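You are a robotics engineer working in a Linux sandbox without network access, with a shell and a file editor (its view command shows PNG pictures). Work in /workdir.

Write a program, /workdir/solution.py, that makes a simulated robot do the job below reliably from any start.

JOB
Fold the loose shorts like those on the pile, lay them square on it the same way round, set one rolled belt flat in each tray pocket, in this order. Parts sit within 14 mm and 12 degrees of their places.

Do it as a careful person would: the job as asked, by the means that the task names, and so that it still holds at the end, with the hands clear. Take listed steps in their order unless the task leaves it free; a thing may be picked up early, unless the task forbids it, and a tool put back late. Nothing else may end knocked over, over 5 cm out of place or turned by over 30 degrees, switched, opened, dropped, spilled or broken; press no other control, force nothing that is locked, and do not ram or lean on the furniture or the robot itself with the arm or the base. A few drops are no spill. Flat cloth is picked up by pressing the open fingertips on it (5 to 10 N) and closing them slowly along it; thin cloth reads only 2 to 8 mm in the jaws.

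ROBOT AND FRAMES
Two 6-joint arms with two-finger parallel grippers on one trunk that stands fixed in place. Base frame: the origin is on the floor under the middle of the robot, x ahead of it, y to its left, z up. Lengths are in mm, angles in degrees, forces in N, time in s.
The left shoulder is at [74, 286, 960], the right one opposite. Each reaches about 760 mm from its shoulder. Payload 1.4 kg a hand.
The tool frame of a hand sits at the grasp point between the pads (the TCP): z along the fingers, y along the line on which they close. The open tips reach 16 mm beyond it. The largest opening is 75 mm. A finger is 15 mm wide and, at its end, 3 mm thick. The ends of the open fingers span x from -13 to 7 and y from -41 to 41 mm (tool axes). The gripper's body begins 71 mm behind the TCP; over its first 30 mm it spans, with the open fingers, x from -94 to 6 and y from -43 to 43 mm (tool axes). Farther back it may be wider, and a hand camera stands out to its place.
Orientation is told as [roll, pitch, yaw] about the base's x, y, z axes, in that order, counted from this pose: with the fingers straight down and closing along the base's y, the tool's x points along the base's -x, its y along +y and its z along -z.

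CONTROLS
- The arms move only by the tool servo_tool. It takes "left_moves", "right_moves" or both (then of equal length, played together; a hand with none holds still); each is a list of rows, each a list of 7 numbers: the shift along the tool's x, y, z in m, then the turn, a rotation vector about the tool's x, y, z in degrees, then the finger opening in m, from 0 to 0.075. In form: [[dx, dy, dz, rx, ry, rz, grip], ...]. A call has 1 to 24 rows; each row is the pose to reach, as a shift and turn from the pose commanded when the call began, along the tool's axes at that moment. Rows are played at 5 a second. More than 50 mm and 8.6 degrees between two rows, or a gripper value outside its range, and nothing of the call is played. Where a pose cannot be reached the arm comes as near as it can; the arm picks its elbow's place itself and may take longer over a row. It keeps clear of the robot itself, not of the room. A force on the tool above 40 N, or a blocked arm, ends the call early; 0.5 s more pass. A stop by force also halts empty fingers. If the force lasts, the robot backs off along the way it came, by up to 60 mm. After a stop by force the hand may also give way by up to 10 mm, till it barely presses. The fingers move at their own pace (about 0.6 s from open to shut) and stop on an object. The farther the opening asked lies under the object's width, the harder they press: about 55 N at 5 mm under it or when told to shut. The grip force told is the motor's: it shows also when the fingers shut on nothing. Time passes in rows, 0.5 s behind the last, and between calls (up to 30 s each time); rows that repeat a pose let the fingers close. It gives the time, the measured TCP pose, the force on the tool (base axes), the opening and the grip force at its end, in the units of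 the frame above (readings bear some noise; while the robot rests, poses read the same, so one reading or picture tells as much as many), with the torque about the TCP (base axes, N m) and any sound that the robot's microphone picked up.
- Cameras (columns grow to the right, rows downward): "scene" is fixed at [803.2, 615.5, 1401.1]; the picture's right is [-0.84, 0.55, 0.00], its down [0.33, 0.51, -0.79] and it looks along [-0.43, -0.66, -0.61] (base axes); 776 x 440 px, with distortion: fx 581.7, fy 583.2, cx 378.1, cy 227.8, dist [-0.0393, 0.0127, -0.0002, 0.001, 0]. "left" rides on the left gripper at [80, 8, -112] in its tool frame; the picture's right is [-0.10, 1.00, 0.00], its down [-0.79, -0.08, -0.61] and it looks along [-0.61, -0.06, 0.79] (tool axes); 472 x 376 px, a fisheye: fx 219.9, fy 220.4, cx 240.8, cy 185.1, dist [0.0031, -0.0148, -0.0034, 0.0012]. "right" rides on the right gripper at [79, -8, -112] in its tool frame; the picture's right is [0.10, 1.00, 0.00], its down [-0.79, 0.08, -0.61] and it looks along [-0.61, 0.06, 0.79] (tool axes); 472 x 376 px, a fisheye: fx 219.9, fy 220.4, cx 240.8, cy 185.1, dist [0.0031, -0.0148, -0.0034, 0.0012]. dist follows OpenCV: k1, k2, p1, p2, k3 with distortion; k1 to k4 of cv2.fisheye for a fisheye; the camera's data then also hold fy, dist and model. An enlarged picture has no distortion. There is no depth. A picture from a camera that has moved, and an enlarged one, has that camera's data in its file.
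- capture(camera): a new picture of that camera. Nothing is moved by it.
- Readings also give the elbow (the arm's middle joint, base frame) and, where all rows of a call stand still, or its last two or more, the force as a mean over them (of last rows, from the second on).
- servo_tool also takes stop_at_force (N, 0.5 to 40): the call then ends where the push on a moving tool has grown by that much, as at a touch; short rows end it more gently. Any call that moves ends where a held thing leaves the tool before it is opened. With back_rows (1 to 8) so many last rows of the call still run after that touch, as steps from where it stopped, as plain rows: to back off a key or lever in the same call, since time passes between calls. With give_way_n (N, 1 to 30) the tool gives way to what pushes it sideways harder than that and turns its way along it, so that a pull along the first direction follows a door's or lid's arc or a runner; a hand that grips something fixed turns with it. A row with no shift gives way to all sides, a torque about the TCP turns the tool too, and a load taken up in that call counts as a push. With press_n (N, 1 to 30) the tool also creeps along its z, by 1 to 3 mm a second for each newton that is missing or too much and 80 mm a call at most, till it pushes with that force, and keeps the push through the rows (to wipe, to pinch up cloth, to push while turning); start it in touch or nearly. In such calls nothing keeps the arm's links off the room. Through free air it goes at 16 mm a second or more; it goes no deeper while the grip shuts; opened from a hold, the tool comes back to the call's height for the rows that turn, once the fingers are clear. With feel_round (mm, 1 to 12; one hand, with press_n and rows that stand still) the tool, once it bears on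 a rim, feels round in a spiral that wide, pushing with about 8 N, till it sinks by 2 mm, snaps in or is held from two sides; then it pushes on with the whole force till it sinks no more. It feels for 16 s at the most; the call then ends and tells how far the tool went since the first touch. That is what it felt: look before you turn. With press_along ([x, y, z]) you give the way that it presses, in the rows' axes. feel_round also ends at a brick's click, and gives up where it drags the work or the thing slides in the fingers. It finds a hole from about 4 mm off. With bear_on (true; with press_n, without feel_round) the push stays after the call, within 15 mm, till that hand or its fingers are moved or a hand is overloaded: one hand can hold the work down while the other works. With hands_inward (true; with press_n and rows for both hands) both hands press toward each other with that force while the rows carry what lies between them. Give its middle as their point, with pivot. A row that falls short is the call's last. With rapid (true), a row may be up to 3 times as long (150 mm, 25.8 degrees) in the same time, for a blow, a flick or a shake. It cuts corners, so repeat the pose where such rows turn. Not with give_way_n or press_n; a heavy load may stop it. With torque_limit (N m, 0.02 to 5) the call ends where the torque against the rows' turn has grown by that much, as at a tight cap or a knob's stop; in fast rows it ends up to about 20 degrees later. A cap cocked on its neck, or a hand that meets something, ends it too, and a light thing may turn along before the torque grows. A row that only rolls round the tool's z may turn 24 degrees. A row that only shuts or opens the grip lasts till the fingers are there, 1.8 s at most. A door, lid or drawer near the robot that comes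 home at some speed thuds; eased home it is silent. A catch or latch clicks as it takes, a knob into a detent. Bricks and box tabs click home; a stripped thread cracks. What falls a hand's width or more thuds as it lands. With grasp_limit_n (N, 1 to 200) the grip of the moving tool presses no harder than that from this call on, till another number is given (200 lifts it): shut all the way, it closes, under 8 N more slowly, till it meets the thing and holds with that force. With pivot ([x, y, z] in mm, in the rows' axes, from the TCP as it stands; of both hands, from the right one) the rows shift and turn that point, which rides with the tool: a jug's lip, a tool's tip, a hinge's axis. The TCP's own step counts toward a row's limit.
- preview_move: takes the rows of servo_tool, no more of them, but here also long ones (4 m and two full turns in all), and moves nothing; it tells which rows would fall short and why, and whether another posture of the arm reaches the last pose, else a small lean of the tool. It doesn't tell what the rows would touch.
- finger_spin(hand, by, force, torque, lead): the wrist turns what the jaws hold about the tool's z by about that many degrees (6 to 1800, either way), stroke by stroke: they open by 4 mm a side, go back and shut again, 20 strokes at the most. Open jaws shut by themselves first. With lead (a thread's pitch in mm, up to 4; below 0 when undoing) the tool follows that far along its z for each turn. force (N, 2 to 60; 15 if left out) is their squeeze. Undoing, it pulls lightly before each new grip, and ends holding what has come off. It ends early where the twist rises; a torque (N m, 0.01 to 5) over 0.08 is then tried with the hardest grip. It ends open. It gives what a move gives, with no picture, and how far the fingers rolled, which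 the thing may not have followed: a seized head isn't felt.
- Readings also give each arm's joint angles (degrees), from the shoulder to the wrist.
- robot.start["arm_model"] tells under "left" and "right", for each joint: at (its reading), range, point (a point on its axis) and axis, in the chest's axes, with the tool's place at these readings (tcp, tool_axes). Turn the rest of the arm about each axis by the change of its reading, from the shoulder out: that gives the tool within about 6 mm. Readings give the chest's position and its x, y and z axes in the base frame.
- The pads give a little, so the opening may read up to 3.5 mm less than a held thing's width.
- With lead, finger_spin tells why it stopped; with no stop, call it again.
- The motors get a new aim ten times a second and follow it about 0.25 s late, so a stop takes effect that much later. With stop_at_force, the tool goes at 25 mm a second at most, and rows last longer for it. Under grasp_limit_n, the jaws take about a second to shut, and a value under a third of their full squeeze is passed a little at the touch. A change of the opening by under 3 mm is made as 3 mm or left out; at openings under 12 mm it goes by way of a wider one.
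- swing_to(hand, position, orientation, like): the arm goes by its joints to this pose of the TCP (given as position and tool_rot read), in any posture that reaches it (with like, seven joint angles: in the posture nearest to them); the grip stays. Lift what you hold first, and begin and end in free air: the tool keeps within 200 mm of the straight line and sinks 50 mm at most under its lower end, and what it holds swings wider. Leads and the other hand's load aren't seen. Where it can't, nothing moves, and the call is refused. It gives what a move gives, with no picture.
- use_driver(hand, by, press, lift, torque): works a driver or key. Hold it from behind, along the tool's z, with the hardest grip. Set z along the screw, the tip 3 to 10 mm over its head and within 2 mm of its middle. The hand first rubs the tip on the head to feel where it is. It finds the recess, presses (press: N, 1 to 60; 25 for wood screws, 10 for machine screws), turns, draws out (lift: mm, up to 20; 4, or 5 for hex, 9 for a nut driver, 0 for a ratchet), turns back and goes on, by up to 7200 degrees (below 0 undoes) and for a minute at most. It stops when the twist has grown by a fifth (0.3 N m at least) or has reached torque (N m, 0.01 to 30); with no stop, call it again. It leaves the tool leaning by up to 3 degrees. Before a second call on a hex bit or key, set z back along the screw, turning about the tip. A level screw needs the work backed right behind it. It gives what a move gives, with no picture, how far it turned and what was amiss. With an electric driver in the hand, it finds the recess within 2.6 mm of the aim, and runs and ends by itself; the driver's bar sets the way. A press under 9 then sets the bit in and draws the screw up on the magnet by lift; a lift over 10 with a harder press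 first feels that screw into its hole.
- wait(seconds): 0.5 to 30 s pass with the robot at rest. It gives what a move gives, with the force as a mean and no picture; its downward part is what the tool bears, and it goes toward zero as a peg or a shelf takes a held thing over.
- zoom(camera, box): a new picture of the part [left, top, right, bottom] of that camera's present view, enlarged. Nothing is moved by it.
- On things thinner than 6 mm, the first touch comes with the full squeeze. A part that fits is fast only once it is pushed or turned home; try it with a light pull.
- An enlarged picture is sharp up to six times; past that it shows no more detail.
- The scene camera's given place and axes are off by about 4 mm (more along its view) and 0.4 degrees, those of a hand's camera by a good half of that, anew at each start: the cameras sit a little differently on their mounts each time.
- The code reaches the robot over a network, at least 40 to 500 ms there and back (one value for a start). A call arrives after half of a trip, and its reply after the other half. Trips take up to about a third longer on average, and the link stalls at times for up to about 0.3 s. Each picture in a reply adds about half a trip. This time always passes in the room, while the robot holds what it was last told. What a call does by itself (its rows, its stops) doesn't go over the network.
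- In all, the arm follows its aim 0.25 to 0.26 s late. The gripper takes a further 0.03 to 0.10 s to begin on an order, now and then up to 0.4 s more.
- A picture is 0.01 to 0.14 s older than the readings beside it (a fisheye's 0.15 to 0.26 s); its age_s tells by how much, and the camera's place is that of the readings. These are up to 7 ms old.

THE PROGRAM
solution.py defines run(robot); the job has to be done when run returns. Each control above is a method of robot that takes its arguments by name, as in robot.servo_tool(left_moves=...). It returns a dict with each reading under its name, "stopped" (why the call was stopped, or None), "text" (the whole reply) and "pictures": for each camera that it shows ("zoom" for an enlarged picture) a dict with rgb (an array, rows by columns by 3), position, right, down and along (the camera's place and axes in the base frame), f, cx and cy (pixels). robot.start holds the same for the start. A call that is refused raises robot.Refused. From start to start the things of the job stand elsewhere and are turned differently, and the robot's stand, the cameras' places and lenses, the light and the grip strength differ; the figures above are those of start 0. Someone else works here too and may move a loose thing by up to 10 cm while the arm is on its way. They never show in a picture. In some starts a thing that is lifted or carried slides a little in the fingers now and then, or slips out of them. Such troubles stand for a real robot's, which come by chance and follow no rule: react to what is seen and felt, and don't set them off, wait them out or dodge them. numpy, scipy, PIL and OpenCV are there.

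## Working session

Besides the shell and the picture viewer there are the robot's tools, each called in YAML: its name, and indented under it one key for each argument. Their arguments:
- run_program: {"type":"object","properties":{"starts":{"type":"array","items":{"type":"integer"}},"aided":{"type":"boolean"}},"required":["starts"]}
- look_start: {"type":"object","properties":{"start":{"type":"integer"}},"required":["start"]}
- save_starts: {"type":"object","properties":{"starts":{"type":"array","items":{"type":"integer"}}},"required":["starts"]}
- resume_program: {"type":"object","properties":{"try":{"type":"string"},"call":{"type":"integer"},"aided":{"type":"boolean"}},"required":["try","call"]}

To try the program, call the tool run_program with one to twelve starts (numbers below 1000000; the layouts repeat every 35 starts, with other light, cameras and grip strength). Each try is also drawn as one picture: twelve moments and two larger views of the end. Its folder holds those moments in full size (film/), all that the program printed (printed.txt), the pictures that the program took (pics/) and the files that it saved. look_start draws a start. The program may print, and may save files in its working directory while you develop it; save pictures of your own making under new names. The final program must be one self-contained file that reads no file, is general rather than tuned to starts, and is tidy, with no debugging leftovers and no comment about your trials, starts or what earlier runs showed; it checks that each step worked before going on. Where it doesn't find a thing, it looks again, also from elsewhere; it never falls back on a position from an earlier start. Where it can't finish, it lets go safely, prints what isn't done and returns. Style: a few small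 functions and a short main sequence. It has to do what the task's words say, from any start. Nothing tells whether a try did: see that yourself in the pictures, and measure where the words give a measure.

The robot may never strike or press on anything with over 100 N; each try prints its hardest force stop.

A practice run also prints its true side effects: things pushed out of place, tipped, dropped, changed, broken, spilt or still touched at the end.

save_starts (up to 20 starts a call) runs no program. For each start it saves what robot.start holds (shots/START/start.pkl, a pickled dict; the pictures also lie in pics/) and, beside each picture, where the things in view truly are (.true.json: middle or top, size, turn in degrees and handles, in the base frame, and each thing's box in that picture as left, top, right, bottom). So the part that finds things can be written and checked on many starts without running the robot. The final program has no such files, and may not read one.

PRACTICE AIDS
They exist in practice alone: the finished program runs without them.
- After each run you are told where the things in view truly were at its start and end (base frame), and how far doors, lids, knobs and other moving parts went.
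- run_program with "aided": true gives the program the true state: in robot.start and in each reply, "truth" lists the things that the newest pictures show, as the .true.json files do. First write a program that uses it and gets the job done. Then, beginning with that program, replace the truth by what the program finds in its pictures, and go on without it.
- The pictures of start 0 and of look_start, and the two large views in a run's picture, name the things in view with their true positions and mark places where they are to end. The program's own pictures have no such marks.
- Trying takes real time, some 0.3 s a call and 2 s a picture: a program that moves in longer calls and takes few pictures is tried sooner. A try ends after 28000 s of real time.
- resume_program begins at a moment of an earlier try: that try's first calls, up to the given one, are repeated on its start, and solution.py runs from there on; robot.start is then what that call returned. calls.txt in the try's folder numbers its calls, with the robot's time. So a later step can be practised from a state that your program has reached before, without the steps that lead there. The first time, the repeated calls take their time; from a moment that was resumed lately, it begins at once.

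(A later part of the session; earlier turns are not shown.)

```bash
cd /workdir; cat lib1.py; cat lay.py mont.py; ls runs | tail -30
```

```text
import time,pickle
import numpy as np, cv2
from scipy.spatial.transform import Rotation as Rot
np.set_printoptions(precision=1,suppress=True,linewidth=200)
DOWN=np.diag([-1.,1,-1])
BASE={'left':np.array([60.,300]),'right':np.array([60.,-300])}
STIFF=np.radians([80,80,80,10,10,10])
CAL={'right':np.array([-0.34,-2.13,2.01,-2.05,-1.47,-1.78, 0,.09,0,.15,0,.3, 0,-.14,-.04,-.7,1.1,-2.]),'left':np.array([-0.59,1.97,-2.32,2.52,-0.44,0.57, 0,0,.09,.01,.54,.85, -.15,-.39,-.03,1.4,1.1,-6.1])}
def rot(rpy): return Rot.from_euler('xyz',rpy,degrees=True).as_matrix()@DOWN
def rpy(R): return Rot.from_matrix(R@DOWN).as_euler('xyz',degrees=True)
def Rz(a): return Rot.from_euler('z',a,degrees=True).as_matrix()
def Ry(a): return Rot.from_euler('y',a,degrees=True).as_matrix()
def Rx(a): return Rot.from_euler('x',a,degrees=True).as_matrix()
def ori(az,tilt,roll=0): return Rz(az)@Ry(-tilt)@DOWN@Rz(roll)
def azim(side,p): d=np.array(p[:2])-BASE[side];return np.degrees(np.arctan2(d[1],d[0]))
def dirv(a): return np.array([np.cos(np.radians(a)),np.sin(np.radians(a)),0])
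UP=np.array([0,0,1.])
class Arm:
    def __init__(s,start,side):
        m=start['arm_model'][side];s.k=k=[0,1,3,4,5,6];s.side=side
        s.at=np.array(m['at'])[k];s.lim=np.array(m['range'])[k]
        s.pt=np.array(m['point'])[k]+start['chest position'];s.ax=np.array(m['axis'])[k];s.ax/=np.linalg.norm(s.ax,axis=1)[:,None]
        s.tcp=np.array(m['tcp'])+start['chest position'];s.R0=Rot.from_matrix(np.array(m['tool_axes']).T).as_matrix();s.cal=CAL[side]
    def fk(s,q):
        R=np.eye(3);t=np.zeros(3);A=[];P=[]
        Rs=Rot.from_rotvec(s.ax*np.radians(q-s.at)[:,None]).as_matrix()
        for i in range(6):
            A.append(R@s.ax[i]);P.append(R@s.pt[i]+t)
            t=t+R@(s.pt[i]-Rs[i]@s.pt[i]);R=R@Rs[i]
        return R@s.tcp+t,R@s.R0,np.array(A),np.array(P)
    def ik(s,p,R,q,it=40,margin=1):
        for _ in range(it):
            pp,RR,A,P=s.fk(q)
            e=np.r_[p-pp,200*Rot.from_matrix(R@RR.T).as_rotvec()]
            if np.abs(e).max()<0.3:break
            J=np.r_[np.cross(A,pp-P).T,200*A.T]
            dq=np.degrees(J.T@np.linalg.solve(J@J.T+100*np.eye(6),e))
            q=np.clip(q+dq/max(1,np.abs(dq).max()/25),s.lim[:,0]+margin,s.lim[:,1]-margin)
        return q,np.linalg.norm(e)
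    def dq(s,q):
        p,R,ax,pt=s.fk(q)
        ms=[(2,(pt[1]+pt[2])/2,1.3),(3,(pt[2]+pt[3])/2,1.0),(4,pt[4],0.45),(6,p+R@[0,0,-110],0.8),(6,p+R@[80,0,-112],0.06)]
        tau=sum((np.arange(6)<k)*(ax*np.cross(c-pt,[0,0,-9.81e-3*m])).sum(1) for k,c,m in ms)
        return s.cal[:6]+s.cal[6:12]*tau
    def shifted(s,q,dq,p,R):
        a,A=s.fk(q)[:2];b,B=s.fk(q+dq)[:2];E=B@A.T
        return b+E@(p-a),E@R
    def near(s,p,R,q):
        "joints that reach p with the turn as near to R as the limits allow"
        d=s.dq(q);lo=s.lim[:,0]+d+[3,3,25,4,8,3];hi=s.lim[:,1]+d-[3,3,6,4,8,3];q=np.clip(q,lo,hi);w=25
        for _ in range(60):
            pp,RR,A,P=s.fk(q)
            e=np.r_[p-pp,w*Rot.from_matrix(R@RR.T).as_rotvec()];J=np.r_[np.cross(A,pp-P).T,w*A.T];free=np.ones(6,bool)
            for _ in range(3):
                K=J*free;dq=np.degrees(np.linalg.solve(K.T@K+20*np.eye(6),K.T@e))
                stuck=(q<=lo)&(dq<0)|(q>=hi)&(dq>0)
                if not stuck.any(): break
                free&=~stuck
            qn=np.clip(q+dq/max(1,np.abs(dq).max()/10),lo,hi);done=np.abs(qn-q).max()<0.05;q=qn
            if done: break
        pp,RR=s.fk(q)[:2]
        return q,pp,RR
    def command(s,p,R,q,F=None):
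        q,pp,RR=s.near(p,R,q);d=-s.dq(q)
        if F is not None:
            _,_,ax,pt=s.fk(q);d=d+np.cross(ax,pp+16*RR[:,2]-pt)@F/1000/STIFF
        return (*s.shifted(q,d,pp,RR),q,np.linalg.norm(pp-p)>4)
def axes(pic): return np.array([pic['right'],pic['down'],pic['along']],float)
class Bot:
    def __init__(s,robot,start=None):
        s.r=robot;s.last=robot.start;s.cmd={};s.goal={};s.grip={};s.t0=time.time();s.log=[];s.verbose=1;s.strict=1
        s.arm={h:Arm(robot.start if 'arm_model' in robot.start else MODEL,h) for h in BASE};s.trim={h:np.zeros(3) for h in BASE};s.push={h:0 for h in BASE}
        for h in BASE: s.sync(h);s.grip[h]=s.last[h+'_gripper_width']*(s.last[h+'_gripper_width']>12)
        s.load={h:0 for h in BASE};s.states=[]
        if STATE: s.cmd,s.goal,s.grip,s.trim,s.push,s.load=pickle.loads(STATE)
    def sync(s,h): s.push[h]=0;s.cmd[h]=s.read(h);s.goal[h]=s.pose(h)
    def read(s,h): return np.array(s.last[h+'_position'],float),rot(s.last[h+'_tool_rot'])
    def q(s,h): return np.array(s.last[h+'_joint angles'])[s.arm[h].k]
    def pose(s,h): a=s.arm[h];q=s.q(h);return a.shifted(q,a.dq(q),*s.read(h))
    def report(s,hs,tag=''):
        r=s.last
        for h in hs:
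            p,R=s.pose(h);c,C=s.goal[h]
            if tag: print(f"{tag} t={r['time_s']} {h[0]} p={p} e={p-c} re={Rot.from_matrix(R@C.T).as_rotvec(degrees=True)} F={r[h+'_wrist_force']} w={r[h+'_gripper_width']} q={s.q(h).astype(int)}")
        ex=[l[:150] for l in r['text'].split('\n') if not l.startswith(('left_','right_','chest','time_s','left joints','right joints','truth','stops so far'))]
        if ex or r['stopped']: print('   !!',r['stopped'],ex)
    def play(s,paths,tag='',**kw):
        n=len(next(iter(paths.values())))
        for i in range(0,n,24):
            a={};end={};told=0
            for h,path in paths.items():
                p0,R0=s.cmd[h];q=s.q(h);rows=[];pl,Rl=p0,R0
                lim=3 if kw.get('rapid') else 1
                for p,R,g,F in path[i:i+24]:
                    c,C,q,bad=s.arm[h].command(p+s.trim[h],R,q,F)
                    if bad and not told: print('   unreachable?',tag,h,p,q);told=1
                    d=np.linalg.norm(c-pl);w=Rot.from_matrix(Rl.T@C).as_rotvec(degrees=True)
                    k=min(1,lim*49.5/max(d,1e-6),lim*8.5/max(np.linalg.norm(w),1e-6))
                    pl,Rl=pl+(c-pl)*k,Rl@Rot.from_rotvec(w*k,degrees=True).as_matrix()
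                    rows.append([*map(float,R0.T@(pl-p0)/1000),*map(float,Rot.from_matrix(R0.T@Rl).as_rotvec(degrees=True)),float(g)/1000])
                a[h+'_moves']=rows;end[h]=(pl,Rl,p,R,g)
            s.last=s.r.servo_tool(**a,**kw)
            for h,(c,C,p,R,g) in end.items(): s.cmd[h]=(c,C);s.goal[h]=(p,R);s.grip[h]=g
            s.report(paths,tag if i+24>=n else '')
            if s.last['stopped'] or any('out of reach' in k for k in s.last):
                for h in paths: s.sync(h)
            s.states.append((s.last['time_s'],pickle.dumps((s.cmd,s.goal,s.grip,s.trim,s.push,s.load))));pickle.dump(s.states,open('states.pkl','wb'))
            if s.last['stopped'] or any('out of reach' in k for k in s.last):
                if s.strict and 'left the tool' not in str(s.last['stopped']): s.snap('scene');raise SystemExit
                break
        return s.last
    def go(s,tag='',step=44,turn=7.8,n=1,hold=0,push=0,load=None,**kw):
        T={h:kw.pop(h) for h in BASE if h in kw}
        T={h:(v if isinstance(v,list) else [v]) for h,v in T.items()}
        if load is not None: s.load.update({h:load for h in T})
        paths={h:[] for h in T};cur={h:(*s.goal[h],s.grip[h]) for h in T};f0={h:s.push[h] for h in T}
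        for k in range(len(next(iter(T.values())))):
            m=n;seg={}
            for h in T:
                t=T[h][k];p0,R0,g0=cur[h]
                p=p0 if t[0] is None else np.array(t[0],float);R=R0 if t[1] is None else t[1];g=t[2] if len(t)>2 else g0
                w=Rot.from_matrix(R0.T@R).as_rotvec();seg[h]=(p0,R0,g0,p,w,g);cur[h]=(p,R,g)
                m=max(m,int(np.ceil(np.linalg.norm(p-p0)/step)),int(np.ceil(np.degrees(np.linalg.norm(w))/turn)))
            for h,(p0,R0,g0,p,w,g) in seg.items():
                paths[h]+=[(p0+(p-p0)*u,R0@Rot.from_rotvec(w*u).as_matrix(),g0+(g-g0)*u,-UP*(f0[h]+(push-s.load[h]-f0[h])*u)) for u in np.arange(1,m+1)/m];f0[h]=s.push[h]=push-s.load[h]
        for h in paths: paths[h]+=[paths[h][-1]]*hold
        return s.play(paths,tag,**kw)
    def settle(s,*hs,tol=2.5,tag=''):
        for _ in range(3):
            e={h:s.goal[h][0]-s.pose(h)[0] for h in hs}
            if max(np.linalg.norm(v) for v in e.values())<tol: break
            for h in hs: s.trim[h]=np.clip(s.trim[h]+0.8*e[h],-25,25)
            s.go(**{h:(None,None) for h in hs},n=2)
        s.report(hs,tag)
    def snap(s,cam='scene',box=None):
        r=s.r.zoom(camera=cam,box=box) if box else s.r.capture(camera=cam)
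        T=[t for t in r.get('truth',[]) if 'own_corners' in t]
        if T:
            t=T[0];s.T=np.array(t['own_corners'])
            m=str(s.T.astype(int).tolist())+f" neck {t.get('neck')} open {t['lies_open']} top {t['top_z']}"
            s.N=np.array(t.get('neck'));s.tr=t
            if m!=getattr(s,'m','') and s.verbose: print('   T',m);s.m=m
        pic=dict(r['pictures']['zoom' if box else cam])
        if cam!='scene':
            a=s.arm[cam];q=s.q(cam);R=s.pose(cam)[1]
            p,M=a.shifted(q,a.dq(q),np.array(pic['position'],float),axes(pic).T)
            pic['position']=p+R@a.cal[15:];pic['right'],pic['down'],pic['along']=(Rot.from_rotvec(R@a.cal[12:15],degrees=True).as_matrix()@M).T
        s.log.append(dict(pic=pic,cam=cam,truth=r.get('truth'),pose={h:s.pose(h) for h in BASE}));pickle.dump(s.log,open('log.pkl','wb'))
        return pic
    def look(s,P,size=200):
        "scene zoom around a point"
        pic=s.log[0]['pic'] if s.log and s.log[0]['cam']=='scene' and s.log[0]['pic']['rgb'].shape[0]==440 else SCENE
        c=axes(pic)@(np.array(P,float)-pic['position']);u=c[:2]/c[2]*pic['f']+[pic['cx'],pic['cy']];w=size/c[2]*pic['f']
        b=[max(0,u[0]-w*.7),max(0,u[1]-w*.45),min(776,u[0]+w*.7),min(440,u[1]+w*.45)]
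        return s.snap('scene',[int(x) for x in b])
    def rows(s,tag='',**kw):
        T={h:kw.pop(h) for h in BASE if h in kw}
        return s.play({h:[(np.array(t[0],float),t[1],t[2] if len(t)>2 else s.grip[h],UP*s.load[h]) for t in v] for h,v in T.items()},tag,**kw)
def tcp_for(tip,R): 
    "TCP that puts the lowest edge of the shut tips at this point"
    return np.array(tip,float)-16*R[:,2]+UP*abs(R[2,0])*3
def pinch_ori(h,p,close,tilt):
    "tool turned so that the jaws close level along the azimuth close, leaning outward as far as that allows"
    az=azim(h,p);a=(close-90-az+90)%180-90+az
    return ori(a,tilt,0)
def pinch(b,h,tip,R,opening=40,force=7,rows=8,watch=None):
    p=tcp_for(tip,R)
    b.go(**{h:(p+UP*25,R,opening)},step=30,hold=1);b.settle(h)
    b.go(**{h:(p,R)},n=4);b.go(**{h:(None,None)},n=8,push=force,tag='press')
    if watch: watch()
    b.go(**{h:(None,None,0)},n=rows,hold=3,push=force,tag='pinch')
    if watch: watch()
    b.go(**{h:(p+UP*15,R)},n=4,tag='raise');b.trim[h][:]=0
MODEL= {'arm_model': {'left': {'at': [49.69, 28.47, 0.0, 68.45, 82.78, 89.63, 49.44], 'range': [[-148.0, 173.0], [-88.0, 118.0], [0.0, 0.0], [2.0, 175.0], [-88.0, 88.0], [2.0, 178.0], [-118.0, 118.0]], 'point': [[60.0, 300.0, -40.9], [72.9, 284.7, 0.0], [72.9, 284.7, 0.0], [154.3, 188.8, 232.1], [316.3, -2.2, 262.1], [342.2, -32.6, 188.3], [316.5, -2.8, 152.8]], 'axis': [[0.0, 0.0, -1.0], [0.7626, 0.6469, 0.0], [0.0, 0.0, 0.0], [0.7626, 0.6469, 0.0], [0.7626, 0.6469, 0.0], [0.6469, -0.7626, 0.0051], [0.0016, 0.0081, 1.0]], 'slides': [False, False, False, False, False, False, False], 'tcp': [272.3, -3.7, 21.9], 'tool_axes': [[-1.0, 0.0044, 0.0016], [0.0044, 1.0, -0.0081], [-0.0016, -0.0081, -1.0]]}, 'right': {'at': [2.83, 4.21, 0.0, 99.97, 75.74, 89.8, 2.78], 'range': [[-148.0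, 173.0], [-88.0, 118.0], [0.0, 0.0], [2.0, 175.0], [-88.0, 88.0], [2.0, 178.0], [-118.0, 118.0]], 'point': [[60.0, -300.0, -40.9], [80.0, -299.0, 0.0], [80.0, -299.0, 0.0], [99.3, -298.0, 263.3], [351.3, -285.6, 261.4], [390.8, -283.6, 187.5], [351.4, -285.5, 152.1]], 'axis': [[0.0, 0.0, 1.0], [-0.0494, 0.9988, 0.0], [0.0, 0.0, 0.0], [-0.0494, 0.9988, 0.0], [-0.0494, 0.9988, 0.0], [-0.9988, -0.0494, -0.0013], [0.0011, 0.0036, -1.0]], 'slides': [False, False, False, False, False, False, False], 'tcp': [307.6, -285.0, 21.1], 'tool_axes': [[-1.0, -0.0008, -0.0011], [-0.0008, 1.0, 0.0036], [0.0011, 0.0036, -1.0]]}}, 'chest position': [0.1, 0.1, 960.0]}
SCENE= {'position': [759.4, -568.5, 1651.6], 'right': [0.7033, 0.7109, 0.0], 'down': [0.5805, -0.5743, -0.5772], 'along': [-0.4104, 0.4059, -0.8166], 'f': 418.4, 'cx': 378.1, 'cy': 227.8}
def lean(h,p,least=10): return max(least,np.interp(np.hypot(*(np.array(p[:2])-BASE[h])),[430,490,550,610,670,720],[0,10,25,40,55,70]))
def carry(b,h,P,Q,z=740):
    R=ori(azim(h,P),lean(h,P));R2=ori(azim(h,Q),lean(h,P))
    p=np.array([*P,758.])-16*R[:,2];q=np.array([*Q,z+20.])-16*R2[:,2]
    b.go(**{h:[(p+UP*90,R,75),(p+UP*30,R)]},hold=1);b.go(**{h:(p,R)},n=2,hold=1)
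    b.go(**{h:(None,None,0)},n=1,hold=2)
    b.go(**{h:[(p+UP*60,R),(q+UP*60,R2),(q+UP*15,R2),(q,R2)]},hold=1)
    b.go(**{h:[(None,None,70),(None,None),(q+UP*80,R2)]});b.trim[h][:]=0
def pinch2(b,T,force=7,rows=7,watch=None):
    "T: hand -> (tip,R,opening)"
    P={h:tcp_for(t[0],t[1]) for h,t in T.items()}
    b.go(**{h:[(P[h]+UP*110,T[h][1],T[h][2]),(P[h]+UP*25,None)] for h in T},hold=1);b.settle(*T)
    b.go(**{h:(P[h]-UP*4,None) for h in T},n=4);b.go(**{h:(None,None) for h in T},n=7,push=force,tag='press')
    if watch: watch()
    b.go(**{h:(None,None,0) for h in T},n=rows,hold=2,push=force,tag='pinch')
    if watch: watch()
    b.go(**{h:(P[h]+UP*15,None) for h in T},n=4)
    for h in T: b.trim[h][:]=0
def can(b,**T):
    a={}
    for h,v in T.items():
        p0,R0=b.cmd[h];q=b.q(h);rows=[]
        for p,R in (v if isinstance(v,list) else [v]):
            c,C,q,bad=b.arm[h].command(np.array(p,float),R,q)
            rows.append([*map(float,R0.T@(c-p0)/1000),*map(float,Rot.from_matrix(R0.T@C).as_rotvec(degrees=True)),0.04])
        a[h+'_moves']=rows
    return b.r.preview_move(**a)['text']
def arc(P,Q,H,R0,R1,n=6):
    w=Rot.from_matrix(R0.T@R1).as_rotvec();out=[]
    for u in np.arange(1,n+1)/n:
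        k=(1-np.cos(u*np.pi))/2;R=R0@Rot.from_rotvec(w*k).as_matrix()
        out.append((tcp_for(P+(Q-P)*k+UP*H*np.sin(u*np.pi),R),R))
    return out
def banked(R,out,rise,w,most=22):
    "R turned about its level heading so that the finger on the side out is lower by rise at opening w"
    y=R[:,1]*np.sign(R[:,1]@out);ax=np.cross(UP,y);ax/=np.linalg.norm(ax)
    a=min(np.radians(most),np.arcsin(min(1,rise/max(w,1e-3))))
    return Rot.from_rotvec(ax*a).as_matrix()@R
def edge2(b,T,force=8,rows=8,watch=None):
    "T: hand -> (tip,R,opening,out,rise)"
    def at(h,w,dz=0):
        tip,R,w0,out,rise=T[h];Q=banked(R,np.array(out,float),rise,w)
        return (tcp_for(np.array(tip,float)+UP*(dz+rise/2),Q),Q,w)
    b.go(**{h:[at(h,T[h][2],110),at(h,T[h][2],30)] for h in T},hold=1);b.settle(*T)
    b.go(**{h:at(h,T[h][2],0) for h in T},n=3);b.go(**{h:(None,None) for h in T},n=6,push=force,tag='press')
    if watch: watch()
    b.go(**{h:(None,None,0) for h in T},n=rows,hold=2,push=force,tag='pinch')
    if b.last['stopped']: b.go(**{h:(None,None,0) for h in T},hold=2,push=force/2,tag='again')
    if watch: watch()
    b.go(**{h:at(h,T[h][2],20)[:2] for h in T},n=4,tag='raise')
    for h in T: b.trim[h][:]=0
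def scoop_ori(inward,bank,tilt,h):
    "fingers lean by bank toward inward (azimuth) and by tilt along the edge, away from the robot; jaws close across the edge"
    s=1 if np.sin(np.radians(inward))>0 else -1
    return Rz(inward-90*s)@Rx(s*bank)@ori(0,tilt)
def low_tip(R,w):
    "offset from the TCP to the tip of the lower finger"
    return 16*R[:,2]-np.sign(R[2,1])*(w/2+2)*R[:,1]-UP*abs(R[2,0])*4
def scoop(b,T,force=3,w=26,before=15,depth=25,watch=None):
    "T: hand -> (edge point, inward azimuth, bank, tilt)"
    R={h:scoop_ori(*t[1:],h) for h,t in T.items()}
    def at(h,s,dz,g): return (np.array(T[h][0],float)+dirv(T[h][1])*s+UP*dz-low_tip(R[h],g),R[h],g)
    b.go(**{h:[at(h,-before,90,w),at(h,-before,25,w)] for h in T},hold=1);b.settle(*T)
    b.go(**{h:at(h,-before,0,w) for h in T},n=5,hold=1,push=force,tag='down')
    if watch: watch()
    b.go(**{h:at(h,depth,0,w) for h in T},n=8,hold=1,push=force,tag='slide')
    if watch: watch()
    b.go(**{h:at(h,depth,2,0) for h in T},n=4,hold=2,push=1,tag='shut')
    b.go(**{h:at(h,depth-10,20,0) for h in T},n=3,tag='raise')
    if watch: watch()
    for h in T: b.trim[h][:]=0
    return R
from scipy.optimize import least_squares
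def trail(path,phi,L):
    out=[phi]
    for d in np.diff(path,axis=0):
        phi+=np.hypot(*d)*np.sin(np.arctan2(d[1],d[0])-phi)/L;out.append(phi)
    return np.array(out)
def plan_tow(P0,phi0,P1,phi1,L=230,rmax=700):
    t=np.linspace(0,1,41)[:,None];P0=np.array(P0[:2],float);P1=np.array(P1[:2],float)
    def curve(x): return (1-t)**3*P0+3*t*(1-t)**2*x[:2]+3*t*t*(1-t)*x[2:]+t**3*P1
    def res(x):
        p=curve(x);phi=trail(p,np.radians(phi0),L);d=np.diff(p,axis=0)
        off=np.degrees((np.arctan2(d[:,1],d[:,0])-phi[:-1]+np.pi)%(2*np.pi)-np.pi)
        return np.r_[3*(np.degrees(phi[-1])-phi1),0.02*off,0.5*np.maximum(abs(off)-60,0),np.maximum(np.hypot(*(p-BASE['left']).T)-rmax,0),0.05*np.hypot(*d.T)]
    x=least_squares(res,np.r_[P0+(P1-P0)/3+[80,0],P1-200*dirv(phi1)[:2]]).x
    p=curve(x);return p,np.degrees(trail(p,np.radians(phi0),L))
def leaned(h,p,R,extra=0):
    "R leaned outward as far as the reach needs"
    out=dirv(azim(h,p));have=np.degrees(np.arctan2(R[:,2]@out,-R[2,2]));need=lean(h,p,-90)+extra
    return Rot.from_rotvec(np.cross(out,UP)*max(0,need-have),degrees=True).as_matrix()@R
import json,glob,pickle,numpy as np,cv2
def things(s):
    T={}
    for c in ['scene','left','right']:
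        for t in json.load(open(f'shots/{s}/pics/000_{c}.true.json'))['things']: T[(t['name'],tuple(t['centre']))]=t
    for f in glob.glob(f'runs/*_start{s}/survey.json'):
        for e in json.load(open(f)):
            for t in e['truth']: T[(t['name'],tuple(t['centre']))]=t
    return list(T.values())
def rect(c,size,yaw):
    a=np.radians(yaw);R=np.array([[np.cos(a),-np.sin(a)],[np.sin(a),np.cos(a)]])
    return np.array(c[:2])+(np.array([[1,1],[1,-1],[-1,-1],[-1,1]])*np.array(size[:2])/2)@R.T
if __name__=='__main__':
    from mont import mont
    ims=[];k=0.21
    for s in range(35):
        T=things(s);im=np.full((int(1000*k),int(1850*k),3),60,np.uint8)
        P=lambda p:np.round(np.stack([(1200-np.asarray(p)[...,1])*k,(1000-np.asarray(p)[...,0])*k],-1)).astype(np.int32)
        cl=sorted([t['centre'] for t in T if t['name']=='clip body'])
        if cl:
            x0=cl[0][0]-80;y1=cl[0][1]+1260
            cv2.fillPoly(im,[P([[x0,y1],[x0+700,y1],[x0+700,-900],[x0,-900]])],(150,190,220))
        for t in T:
            n=t['name']
            if 'own_corners' in t: cv2.fillPoly(im,[P(np.array(t['corners'])[:,:2])],(200,140,90));cv2.circle(im,tuple(map(int,P(t['own_corners'][3][:2]))),2,(0,0,255),-1)
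            elif 'size' in t: cv2.fillPoly(im,[P(rect(t['centre'],t['size'],t['yaw']))],(120,60,20) if 'folded' in n else (0,110,255) if 'tray' in n else (20,60,40) if 'belt' in n else (200,0,200))
        for y in (300,-300):
            for r in (550,700): cv2.circle(im,tuple(map(int,P([60,y]))),int(r*k),(0,255,0) if y>0 else (0,0,255),1)
        ims.append(im)
    mont(ims,'v/a.png',5,1,[str(i) for i in range(35)])
import sys,cv2,numpy as np
def mont(files,out,cols,scale=1.0,labels=None):
    ims=[cv2.imread(f) if isinstance(f,str) else f for f in files]
    h=max(i.shape[0] for i in ims);w=max(i.shape[1] for i in ims)
    rows=(len(ims)+cols-1)//cols
    M=np.zeros((rows*h,cols*w,3),np.uint8)
    for k,i in enumerate(ims):
        i=i.copy()
        l=labels[k] if labels else (files[k][-30:] if isinstance(files[k],str) else str(k))
        cv2.putText(i,l,(3,14),0,0.45,(0,255,255),1)
        M[k//cols*h:k//cols*h+i.shape[0],k%cols*w:k%cols*w+i.shape[1]]=i
    if scale!=1: M=cv2.resize(M,None,fx=scale,fy=scale,interpolation=cv2.INTER_AREA if scale<1 else cv2.INTER_CUBIC)
    cv2.imwrite(out,M)
if __name__=='__main__':
    mont(sys.argv[4:],sys.argv[1],int(sys.argv[2]),float(sys.argv[3]))
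040_start5
041_start5
042_start5
043_start5
044_start5
045_start5
046_start5
047_start5
048_start5
049_start5
050_start5
051_start5
052_start5
053_start5
054_start5
055_start5
056_start5
057_start5
058_start0
058_start12
058_start14
058_start18
058_start2
058_start20
058_start25
058_start26
058_start30
058_start31
058_start5
058_start6
```

```bash
cd /workdir; for f in e2[2-9].py e3*.py e40.py; do echo "### $f"; cat $f; done | cut -c1-260
```

```text
### e22.py
def arc(P,Q,H,R0,R1,n=6):
    w=Rot.from_matrix(R0.T@R1).as_rotvec();out=[]
    for u in np.arange(1,n+1)/n:
        k=(1-np.cos(u*np.pi))/2;R=R0@Rot.from_rotvec(w*k).as_matrix()
        out.append((tcp_for(P+(Q-P)*k+UP*H*np.sin(u*np.pi),R),R))
    return out
def run(robot):
    b=Bot(robot);b.look([450,30,740],600)
    B=b.T[2].copy();A=b.T[3].copy();B[:2]+=[-12,8];B[2]=765
    path=arc(A,B,140,ori(-15,35),ori(-37,66))
    b.go(left=path,step=25,hold=1,tag='over')
    b.go(left=(None,None,25),n=1,hold=1)
    b.go(left=[(path[-1][0]+[-20,15,80],None),([450,330,1000],ori(0,25))])
    b.look([450,30,740],600)
    H=b.T[0].copy();H[2]=742;R=ori(55,50)
    H[:2]+=[2,-22]
    pinch2(b,dict(right=(H,R,45)));b.look(H,200)
    Q=b.T[1].copy();Q[:2]=[225,-250];Q[2]=765
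    path=arc(H,Q,230,R,ori(55,0),8)
    b.go(right=path[:4],step=30,load=1,tag='half');b.look([450,30,740],600)
    b.go(right=path[4:],step=30,load=0,hold=1,tag='over')
    b.go(right=(None,None,25),n=1,hold=1)
    b.go(right=[(path[-1][0]+[30,0,80],None),([300,-450,1000],ori(0,15))])
    b.look([450,0,740],600)
### e23.py
def run(robot):
    b=Bot(robot)
    yc=20;X=590
    b.load['left']=1.8;b.load['right']=1.8
    def both(x,z,t,w,a=30): return ([x,yc+w,z],ori(-a,t)),([x,yc-w,z],ori(a,t,-60))
    P=[both(330,1260,75,150),both(290,1235,70,80,40),both(420,990,40,75,35),both(X-30,800,35,75)]
    b.go(left=[([420,130,1380],ori(-35,95)),P[0][0],P[1][0]],right=[([380,-90,1200],ori(30,70,-45)),P[0][1],P[1][1]],step=30,hold=3);b.look([300,yc,1000],500)
    b.go(left=[p[0] for p in P[2:]]+[([X-20,yc+140,800],None)],right=[p[1] for p in P[2:]]+[([X,yc-15,760],None)],step=35,load=0,hold=1,tag='laid')
    b.go(right=(None,None,25),n=1,hold=1)
    b.go(right=[([X+15,yc-30,850],None),([380,-380,1000],ori(10,15,-30))])
    b.look([470,yc,740],400)
    B=b.T[2]
    b.go(left=[([B[0]-10,B[1]+25,790],ori(-20,30)),([B[0]-8,B[1]+22,762],None)],step=25,hold=1,tag='A')
    b.go(left=(None,None,25),n=1,hold=1)
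    b.go(left=[([B[0]-15,B[1]+15,830],None,75)],hold=1)
    b.look([B[0],B[1],740],200);b.snap('left')
### e24.py
def run(robot):
    b=Bot(robot)
    M=[580,36,741];A=[588,-114,741]
    RM=ori(-15,30);RA=ori(10,30)
    edge2(b,dict(left=(M,RM,64,[0,1,0],15),right=(A,RA,68,[0,-1,0],17)),watch=lambda:(b.snap('left'),b.snap('right')))
    yc=-20
    def both(x,z,t,w=80): return ([x,yc+w,z],ori(-30,t)),([x,yc-w,z],ori(30,t))
    P=[both(560,860,40),both(420,1100,55),both(330,1240,70)]
    b.go(left=[p[0] for p in P[:1]],right=[p[1] for p in P[:1]],step=30,load=1,tag='up');b.look([450,yc,800],500)
    b.go(left=[p[0] for p in P[1:]],right=[p[1] for p in P[1:]],step=35,load=1.8,hold=4,tag='hang');b.look([330,yc,1000],500)
### e25.py
def run(robot):
    b=Bot(robot);b.look([450,30,740],600)
    B=b.T[2].copy();A=b.T[3].copy();M=(A+B)/2
    path=[]
    for a in np.radians([20,45,70,90,110,135,160,180]):
        p=M+(A-M)*np.cos(a)+np.array([-125,0,75])*abs(np.sin(a))**.8+UP*12;k=a/np.pi
        p[0]-=10*k;R=ori(-15-22*k,30+0*k if k<.6 else 30+(k-.6)/.4*36);path.append((tcp_for(p,R),R))
    b.go(left=path[:4],step=30,tag='half');b.look([450,30,740],600)
    b.go(left=path[4:],step=30,hold=1,tag='over')
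    b.go(left=(None,None,25),n=1,hold=1)
    b.go(left=[(path[-1][0]+[-20,15,80],None),([450,330,1000],ori(0,25))])
    b.look([450,30,740],600)
### e26.py
def run(robot):
    b=Bot(robot)
    M=[660,-2,741];A=[652,-155,741]
    RM=ori(-18,44);RA=ori(8,32)
    edge2(b,dict(left=(M,RM,56,[0,1,0],12),right=(A,RA,64,[0,-1,0],16)),watch=None)
    yc=-20
    def both(x,z,t,w=78): return ([x,yc+w,z],ori(-30,t)),([x,yc-w,z],ori(30,t))
    P=[both(610,870,45),both(440,1100,55),both(300,1250,70),both(215,1240,70)]
    b.go(left=[p[0] for p in P[:1]],right=[p[1] for p in P[:1]],step=30,load=1,tag='up')
    b.go(left=[p[0] for p in P[1:3]],right=[p[1] for p in P[1:3]],step=35,load=1.8,hold=2,tag='hang');b.look([300,yc,1000],500)
    P=[both(215,1240,70),both(430,990,40),both(650,790,40),both(680,765,42)]
    b.go(left=[p[0] for p in P[:1]],right=[p[1] for p in P[:1]],step=25,hold=3);b.look([230,yc,1000],500)
    b.go(left=[p[0] for p in P[1:]],right=[p[1] for p in P[1:]],step=35,load=0,hold=1,tag='laid');b.look([450,yc,740],450)
    b.go(left=(None,None,25),right=(None,None,25),n=1,hold=1)
    b.go(left=[([675,yc+85,850],None),([450,330,1000],ori(-20,25))],right=[([675,yc-85,850],None),([300,-450,1000],ori(0,15))])
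    b.look([450,yc,740],450)
### e27.py
def run(robot):
    b=Bot(robot)
    C=[442,74,741];S=[440,-142,741]
    edge2(b,dict(left=(C,ori(-10,12),50,[0,1,0],10),right=(S,ori(8,12),75,[0,-1,0],17)),watch=None)
    yc=-30
    def both(x,z,t,w=108): return ([x,yc+w,z],ori(-20,t)),([x,yc-w,z],ori(20,t))
    P=[both(470,900,25),both(560,1030,42),both(650,1050,50)]
    b.go(left=[p[0] for p in P],right=[p[1] for p in P],step=30,load=1.8,hold=4,tag='hang');b.look([640,yc,900],400);b.snap('left')
    P=[both(640,1015,48),both(570,975,42),both(380,790,18),both(340,772,15)]
    b.go(left=[p[0] for p in P],right=[p[1] for p in P],step=25,load=0,hold=1,tag='laid');b.look([450,yc,740],400)
    b.go(right=(None,None,25),n=1,hold=1)
    b.go(right=[([335,yc-115,850],None),([300,-450,1000],ori(0,15))])
    b.look([450,yc,740],400)
### e28.py
def run(robot):
    b=Bot(robot)
    b.go(left=[([340,130,785],ori(-20,15)),([370,230,815],ori(-20,15)),([440,330,820],ori(-25,18))],step=22,load=0.5,hold=1,tag='a');b.look([480,250,760],450)
    b.go(left=[([490,420,815],ori(-20,18)),([490,500,810],ori(-10,20))],step=22,hold=1,tag='b');b.look([500,380,760],450)
    b.go(left=[([460,560,800],ori(0,18)),([405,585,795],ori(10,15))],step=22,hold=1,tag='c',load=0)
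    b.go(left=(None,None,25),n=1,hold=1)
    b.go(left=[([395,590,880],None),([300,650,1000],ori(30,15))])
    b.look([520,420,760],400)
    for t in b.log[-1]['truth']:
        if 'folded' in t['name'] or 'own_corners' in t: print(t)
### e29.py
def run(robot):
    b=Bot(robot)
    yc=-15;X=680
    b.load['left']=1.8;b.load['right']=1.8
    def both(x,z,t): return ([x,yc+182,z],ori(-15,t)),([x,yc-182,z],ori(15,t,-75))
    P=[both(300,1260,75),both(200,1235,70),both(420,990,35),both(X-30,790,35),both(X,762,35)]
    b.go(left=[([420,130,1380],ori(-35,95)),P[0][0],P[1][0]],right=[([380,-90,1200],ori(30,70,-45)),P[0][1],P[1][1]],step=30)
    b.go(left=[p[0] for p in P[2:]],right=[p[1] for p in P[2:]],step=35,load=0,hold=1,tag='laid')
    b.go(left=(None,None,25),right=(None,None,25),n=1,hold=1)
    b.go(left=[([X+5,yc+178,850],None),([400,330,1000],ori(0,15))],right=[([X+15,yc-178,850],None),([300,-450,1000],ori(0,15,0))])
    b.look([450,yc,740],600)
### e3.py
def run(robot):
    b=Bot(robot)
    def both(x,z,t,w=370,yc=150,g=0):
        return dict(left=([x,yc+w/2,z],ori(0,t,-90),g),right=([x,yc-w/2,z],ori(25,t,-90),g))
    def seq(l):
        l=[both(*a) for a in l];return dict(left=[a['left'] for a in l],right=[a['right'] for a in l])
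    b.go(**both(330,1250,62),hold=8,tag='ready')
    b.snap('scene',[330,0,640,280])
    b.rows(**seq([(430,1250,70),(530,1235,76),(590,1170,76),(570,1060,64),(510,960,50),(450,900,42),(400,860,36),(400,860,36)]),rapid=True,tag='fling')
    b.snap('scene',[330,60,700,350])
    b.go(**both(290,790,20),step=30,tag='lay')
    b.snap('scene',[330,60,700,350])
    b.go(**both(290,790,20,350,g=40),n=2,hold=2,tag='open')
    b.go(**both(260,980,20,500,g=40),tag='away')
    b.snap('scene',[330,60,700,350])
### e30.py
def run(robot):
    b=Bot(robot)
    S=np.array([408,229,741.]);Q=np.array([408,-275,748.])
    R=ori(-12,14)
    edge2(b,dict(left=(S,R,50,[0,1,0],5)),watch=None)
    b.look(S,200)
    path=arc(S+UP*15,Q,190,R,ori(-50,52),8)
    b.go(left=path[:4],step=30,load=1,tag='half');b.look([450,0,740],600)
    b.go(left=path[4:],step=30,load=0,hold=1,tag='over');b.look([450,0,740],600)
    b.go(left=(None,None,25),n=1,hold=1)
    b.go(left=[(path[-1][0]+[-10,10,80],None),([400,330,1000],ori(0,15))])
    b.look([450,-20,740],600)
### e31.py
def run(robot):
    b=Bot(robot)
    G=np.array([278,258,741.]);Q=np.array([278,-300,752.])
    b.go(left=([300,560,1050],ori(40,15)),right=([330,-100,950],ori(40,20),40))
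    R=ori(72,33)
    pinch2(b,dict(right=(G,R,36)))
    b.look(G,200)
    path=arc(G+UP*15,Q,170,R,ori(72,25),8)
    b.go(right=path[:4],step=30,load=1,tag='half');b.look([450,0,740],600)
    b.go(right=path[4:],step=30,load=0,hold=1,tag='over');b.look([450,0,740],600)
    b.go(right=(None,None,25),n=1,hold=1)
    b.go(right=[(path[-1][0]+[0,-25,80],None),([300,-450,1000],ori(0,15))])
    b.look([450,-20,740],600)
### e32.py
def run(robot):
    b=Bot(robot)
    G=np.array([516,30,741.]);Q=np.array([680,-190,756.])
    R=ori(37,25)
    pinch2(b,dict(right=(G,R,40)))
    b.look(G,200)
    path=arc(G+UP*15,Q,110,R,ori(20,40),6)
    b.go(right=path[:3],step=25,load=1,tag='half');b.look([450,-100,740],450)
    b.go(right=path[3:],step=25,load=0,hold=1,tag='over');b.look([450,-100,740],450)
    b.go(right=(None,None,25),n=1,hold=1)
    b.go(right=[(path[-1][0]+[0,-15,80],None),([300,-450,1000],ori(0,15))])
    b.look([450,-100,740],500)
### e33.py
def run(robot):
    b=Bot(robot)
    C=[412,-27,741];S=[412,-280,741]
    edge2(b,dict(left=(C,ori(-10,22),46,[0,1,0],10),right=(S,ori(5,12),54,[0,-1,0],14)),watch=None)
    b.look(S,250)
    yc=-60
    def both(x,z,t,w=131): return ([x,yc+w,z],ori(-15,t)),([x,yc-w,z],ori(15,t))
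    P=[both(470,900,25),both(560,1030,42),both(650,1050,50)]
    b.go(left=[p[0] for p in P],right=[p[1] for p in P],step=30,load=1.8,hold=4,tag='hang');b.look([640,yc,900],400)
    P=[both(640,1015,48),both(570,975,42),both(380,790,18),both(340,772,15)]
    b.go(left=[p[0] for p in P],right=[p[1] for p in P],step=25,load=0,hold=1,tag='laid');b.look([450,yc,740],400)
    b.go(right=(None,None,25),n=1,hold=1)
    b.go(right=[([335,yc-140,850],None),([300,-450,1000],ori(0,15))])
    b.look([450,yc,740],400)
### e34.py
def run(robot):
    b=Bot(robot)
    C=[412,-30,748];S=[412,-282,741]
    RC=ori(-80,5)
    edge2(b,dict(left=(C,RC,36,[1,0,0],0),right=(S,ori(5,12),52,[0,-1,0],11)),watch=None,rows=6)
    b.look([410,-100,740],300)
    if min(b.last['left_gripper_width'],b.last['right_gripper_width'])<1: return
    yc=-60
    def both(x,z,t,w=131): return ([x,yc+w,z],ori(-15,t)@Rz(65)),([x,yc-w,z],ori(15,t))
    P=[both(470,900,25),both(560,1030,42),both(630,1050,50)]
    b.go(left=[p[0] for p in P],right=[p[1] for p in P],step=30,load=1.8,hold=4,tag='hang');b.look([640,yc,900],400)
    P=[both(620,1015,48),both(570,975,42),both(380,790,25),both(340,772,25)]
    b.go(left=[p[0] for p in P],right=[p[1] for p in P],step=25,load=0,hold=1,tag='laid');b.look([450,yc,740],400)
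    b.go(right=(None,None,25),n=1,hold=1)
    b.go(right=[([325,yc-140,850],None),([300,-450,1000],ori(0,15))])
    b.look([450,yc,740],400)
### e35.py
def run(robot):
    b=Bot(robot)
    C=[422,-18,740];S=[428,-288,740]
    def watch(): b.look(C,90);b.snap('left',[170,100,310,210]);b.snap('right',[170,100,310,210])
    R=scoop(b,dict(left=(C,-90,50,0),right=(S,90,50,0)),watch=watch)
### e36.py
def run(robot):
    b=Bot(robot)
    C=[422,-18,739];S=[428,-288,743]
    def watch(): b.snap('left',[150,80,330,220]);b.snap('right',[150,80,330,220])
    R=scoop(b,dict(left=(C,-90,45,0),right=(S,90,45,0)),w=52,depth=22,force=2,watch=watch)
    if min(b.last['left_gripper_width'],b.last['right_gripper_width'])<1: return
    yc=-60
    def both(x,z,t,w=132): return ([x,yc+w,z],scoop_ori(-90,40,t,0)),([x,yc-w,z],scoop_ori(90,40,t,0))
    P=[both(470,900,20),both(560,1030,45),both(610,1050,55)]
    b.go(left=[p[0] for p in P],right=[p[1] for p in P],step=30,load=1.8,hold=4,tag='hang');b.look([620,yc,900],400)
    P=[both(600,1015,50),both(550,975,42),both(360,790,5),both(325,772,0)]
    b.go(left=[p[0] for p in P],right=[p[1] for p in P],step=25,load=0,hold=1,tag='laid');b.look([450,yc,740],400)
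    b.go(right=(None,None,20),n=1,hold=1)
    b.go(right=[([320,yc-175,800],None),([320,yc-195,850],None),([300,-450,1000],ori(0,15))])
    b.look([450,yc,740],400)
### e37.py
def run(robot):
    b=Bot(robot)
    for x,y in ((450,-265),(560,-225),(330,-295)):
        R=Rx(-20)@ori(0,lean('right',(x,y),5))
        p=np.array([x,y,742+13.])
        b.go(right=[(tcp_for(p+[0,75,60],R),R,0)],hold=1)
        b.go(right=[(tcp_for(p+[0,75,0],R),R,0)],n=3,hold=1);b.settle('right',tol=1.5,tag='low')
        b.go(right=[(tcp_for(p+[0,-45,0],R),R,0)],step=20,hold=1,tag='swept')
        b.go(right=[(tcp_for(p+[0,-45,70],R),R,0),([300,-450,1000],ori(0,15))]);b.trim['right'][:]=0
        b.look([450,-170,740],420)
### e38.py
def run(robot):
    b=Bot(robot)
    C=[438,-22,739];S=[445,-288,743]
    R=scoop(b,dict(left=(C,-90,45,0),right=(S,90,45,0)),w=52,depth=20,force=2)
    if min(b.last['left_gripper_width'],b.last['right_gripper_width'])<1: return
    yc=-60
    def both(x,z,bank,yaw,t=0,w=125): return ([x,yc+w,z],scoop_ori(-90+yaw,bank,t,0)),([x,yc-w,z],scoop_ori(90-yaw,bank,t,0))
    P=[both(470,900,60,10),both(560,1030,75,20),both(610,1040,80,25)]
    b.go(left=[p[0] for p in P],right=[p[1] for p in P],step=30,load=1.8,hold=4,tag='hang');b.look([620,yc,900],400)
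    P=[both(600,1005,80,25),both(550,965,75,20),both(400,800,60,5,15),both(360,775,55,0,20),both(325,770,55,0,20)]
    b.go(left=[p[0] for p in P],right=[p[1] for p in P],step=25,load=0,hold=1,tag='laid');b.look([450,yc,740],400)
    b.go(right=(None,None,20),left=(None,None,20),n=1,hold=1)
    b.go(right=[([320,yc-175,795],None),([320,yc-195,850],None),([300,-450,1000],ori(0,15))],left=[([320,yc+175,795],None),([320,yc+195,850],None),([300,450,1000],ori(0,15))])
    b.look([450,yc,740],400)
### e39.py
def run(robot):
    b=Bot(robot)
    C=[438,-22,739];S=[445,-288,743]
    R=scoop(b,dict(left=(C,-90,45,0),right=(S,90,45,0)),w=52,depth=20,force=2)
    if min(b.last['left_gripper_width'],b.last['right_gripper_width'])<1: return
    u=-8;E=np.array([372,50,0.])
    def both(s,z,bank,yaw,t=0,w=122):
        c=E+dirv(u)*s+UP*z;return (c+dirv(u+90)*w,scoop_ori(u-90+yaw,bank,t,0)),(c-dirv(u+90)*w,scoop_ori(u+90-yaw,bank,t,0))
    P=[both(100,900,65,15),both(230,1020,75,30),both(290,1020,80,35)]
    b.go(left=[p[0] for p in P],right=[p[1] for p in P],step=30,load=1.8,hold=3,tag='hang')
    P=[both(280,990,80,35),both(230,950,75,25),both(75,800,60,5,15),both(35,775,55,0,20),both(0,770,55,0,20)]
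    b.go(left=[p[0] for p in P],right=[p[1] for p in P],step=25,load=0,hold=1,tag='laid')
    b.go(right=(None,None,20),left=(None,None,20),n=1,hold=1)
    P=[both(-5,795,55,0,20,175),both(-5,850,55,0,20,195)]
    b.go(right=[p[1] for p in P]+[([300,-450,1000],ori(0,15))],left=[p[0] for p in P]+[([330,300,1000],ori(0,15))])
    b.look([470,50,740],400)
### e40.py
def run(robot):
    b=Bot(robot)
    u=-8;K=np.array([359,175,0.]);G=K-dirv(u+90)*35+UP*739
    R=scoop(b,dict(left=(G,u-12,30,5)),w=75,depth=15,before=12,force=2)['left']
    b.snap('left');b.look([470,50,740],400)
    U=-3;Kt=np.array([532,429,0])-139*dirv(U)+158*dirv(U+90);P0=b.pose('left')[0];P1=Kt+Rz(U-u)@(P0-K)
    p,phi=plan_tow(P0,u+136,P1,U+136);print(p[::4],phi[::4])
    s=np.r_[0,np.cumsum(np.hypot(*np.diff(p,axis=0).T))]
    z=np.interp(s,[0,80,s[-1]-80,s[-1]],[P0[2],815,815,800])
    W=[([*p[i],z[i]],leaned('left',p[i],Rz(phi[i]-phi[0])@R)) for i in range(2,41,2)]
    for k in range(0,20,5):
        b.go(left=W[k:k+5],step=22,load=0.7,hold=1,tag='tow');print(phi[2*k+10]-136);b.look([*(W[k+4][0][:2]+np.array([100,-130])),760],450)
    b.settle('left',tag='end')
    b.go(left=(np.array(W[-1][0])-UP*8,None),load=0);b.go(left=(None,None,45),n=2,hold=1)
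    R=W[-1][1];q=np.array(W[-1][0])-50*R[:,2]-20*dirv(U)
    b.go(left=[(q,None),(q+UP*80,None),([250,650,1000],ori(40,15))])
    b.look([520,420,760],400)
    for t in b.log[-1]['truth']:
        if 'folded' in t['name'] or 'own_corners' in t: print(t)
```

View /workdir/start0/pics/000_scene.png

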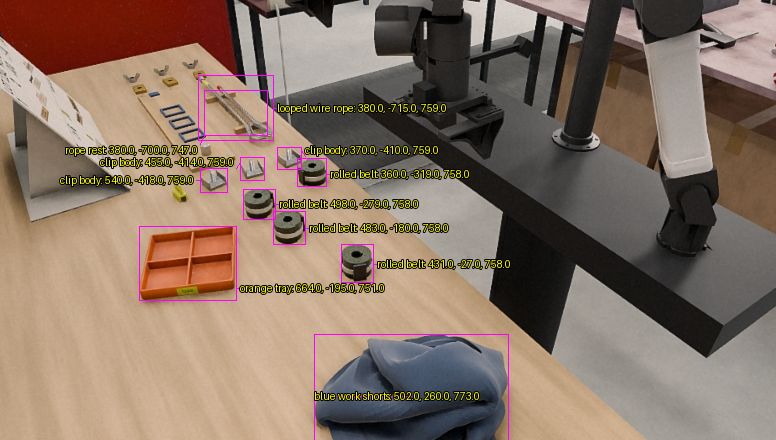

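```bash
cd /workdir; python3 lay.py; python3 -c "
import cv2;im=cv2.imread('v/a.png');print(im.shape);cv2.imwrite('v/layouts.png',im)"; for r in 022 024 044 047 048 053 056 057; do echo $r; ls runs/${r}_start5/pics | tr '\n' ' '; echo; done
```

```text
(1470, 1940, 3)
022
000_left.json 000_left.png 000_right.json 000_right.png 000_scene.json 000_scene.png 028_zoom.json 028_zoom.png 030_right.json 030_right.png 031_zoom.json 031_zoom.png 
024
033_zoom.json 033_zoom.png 035_right.json 035_right.png 038_right.json 038_right.png 039_zoom.json 039_zoom.png 048_zoom.json 048_zoom.png 049_left.json 049_left.png 050_right.json 050_right.png 
044
050_zoom.json 050_zoom.png 
047
052_zoom.json 052_zoom.png 063_zoom.json 063_zoom.png 065_zoom.json 065_zoom.png 068_zoom.json 068_zoom.png 071_zoom.json 071_zoom.png 
048
072_zoom.json 072_zoom.png 083_zoom.json 083_zoom.png 085_zoom.json 085_zoom.png 088_zoom.json 088_zoom.png 091_zoom.json 091_zoom.png 
053
093_zoom.json 093_zoom.png 102_zoom.json 102_zoom.png 112_zoom.json 112_zoom.png 121_zoom.json 121_zoom.png 
056
123_zoom.json 123_zoom.png 139_zoom.json 139_zoom.png 
057
140_zoom.json 140_zoom.png 150_left.json 150_left.png 151_zoom.json 151_zoom.png 154_zoom.json 154_zoom.png 156_zoom.json 156_zoom.png 158_zoom.json 158_zoom.png 160_zoom.json 160_zoom.png 166_zoom.json 166_zoom.png 
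```

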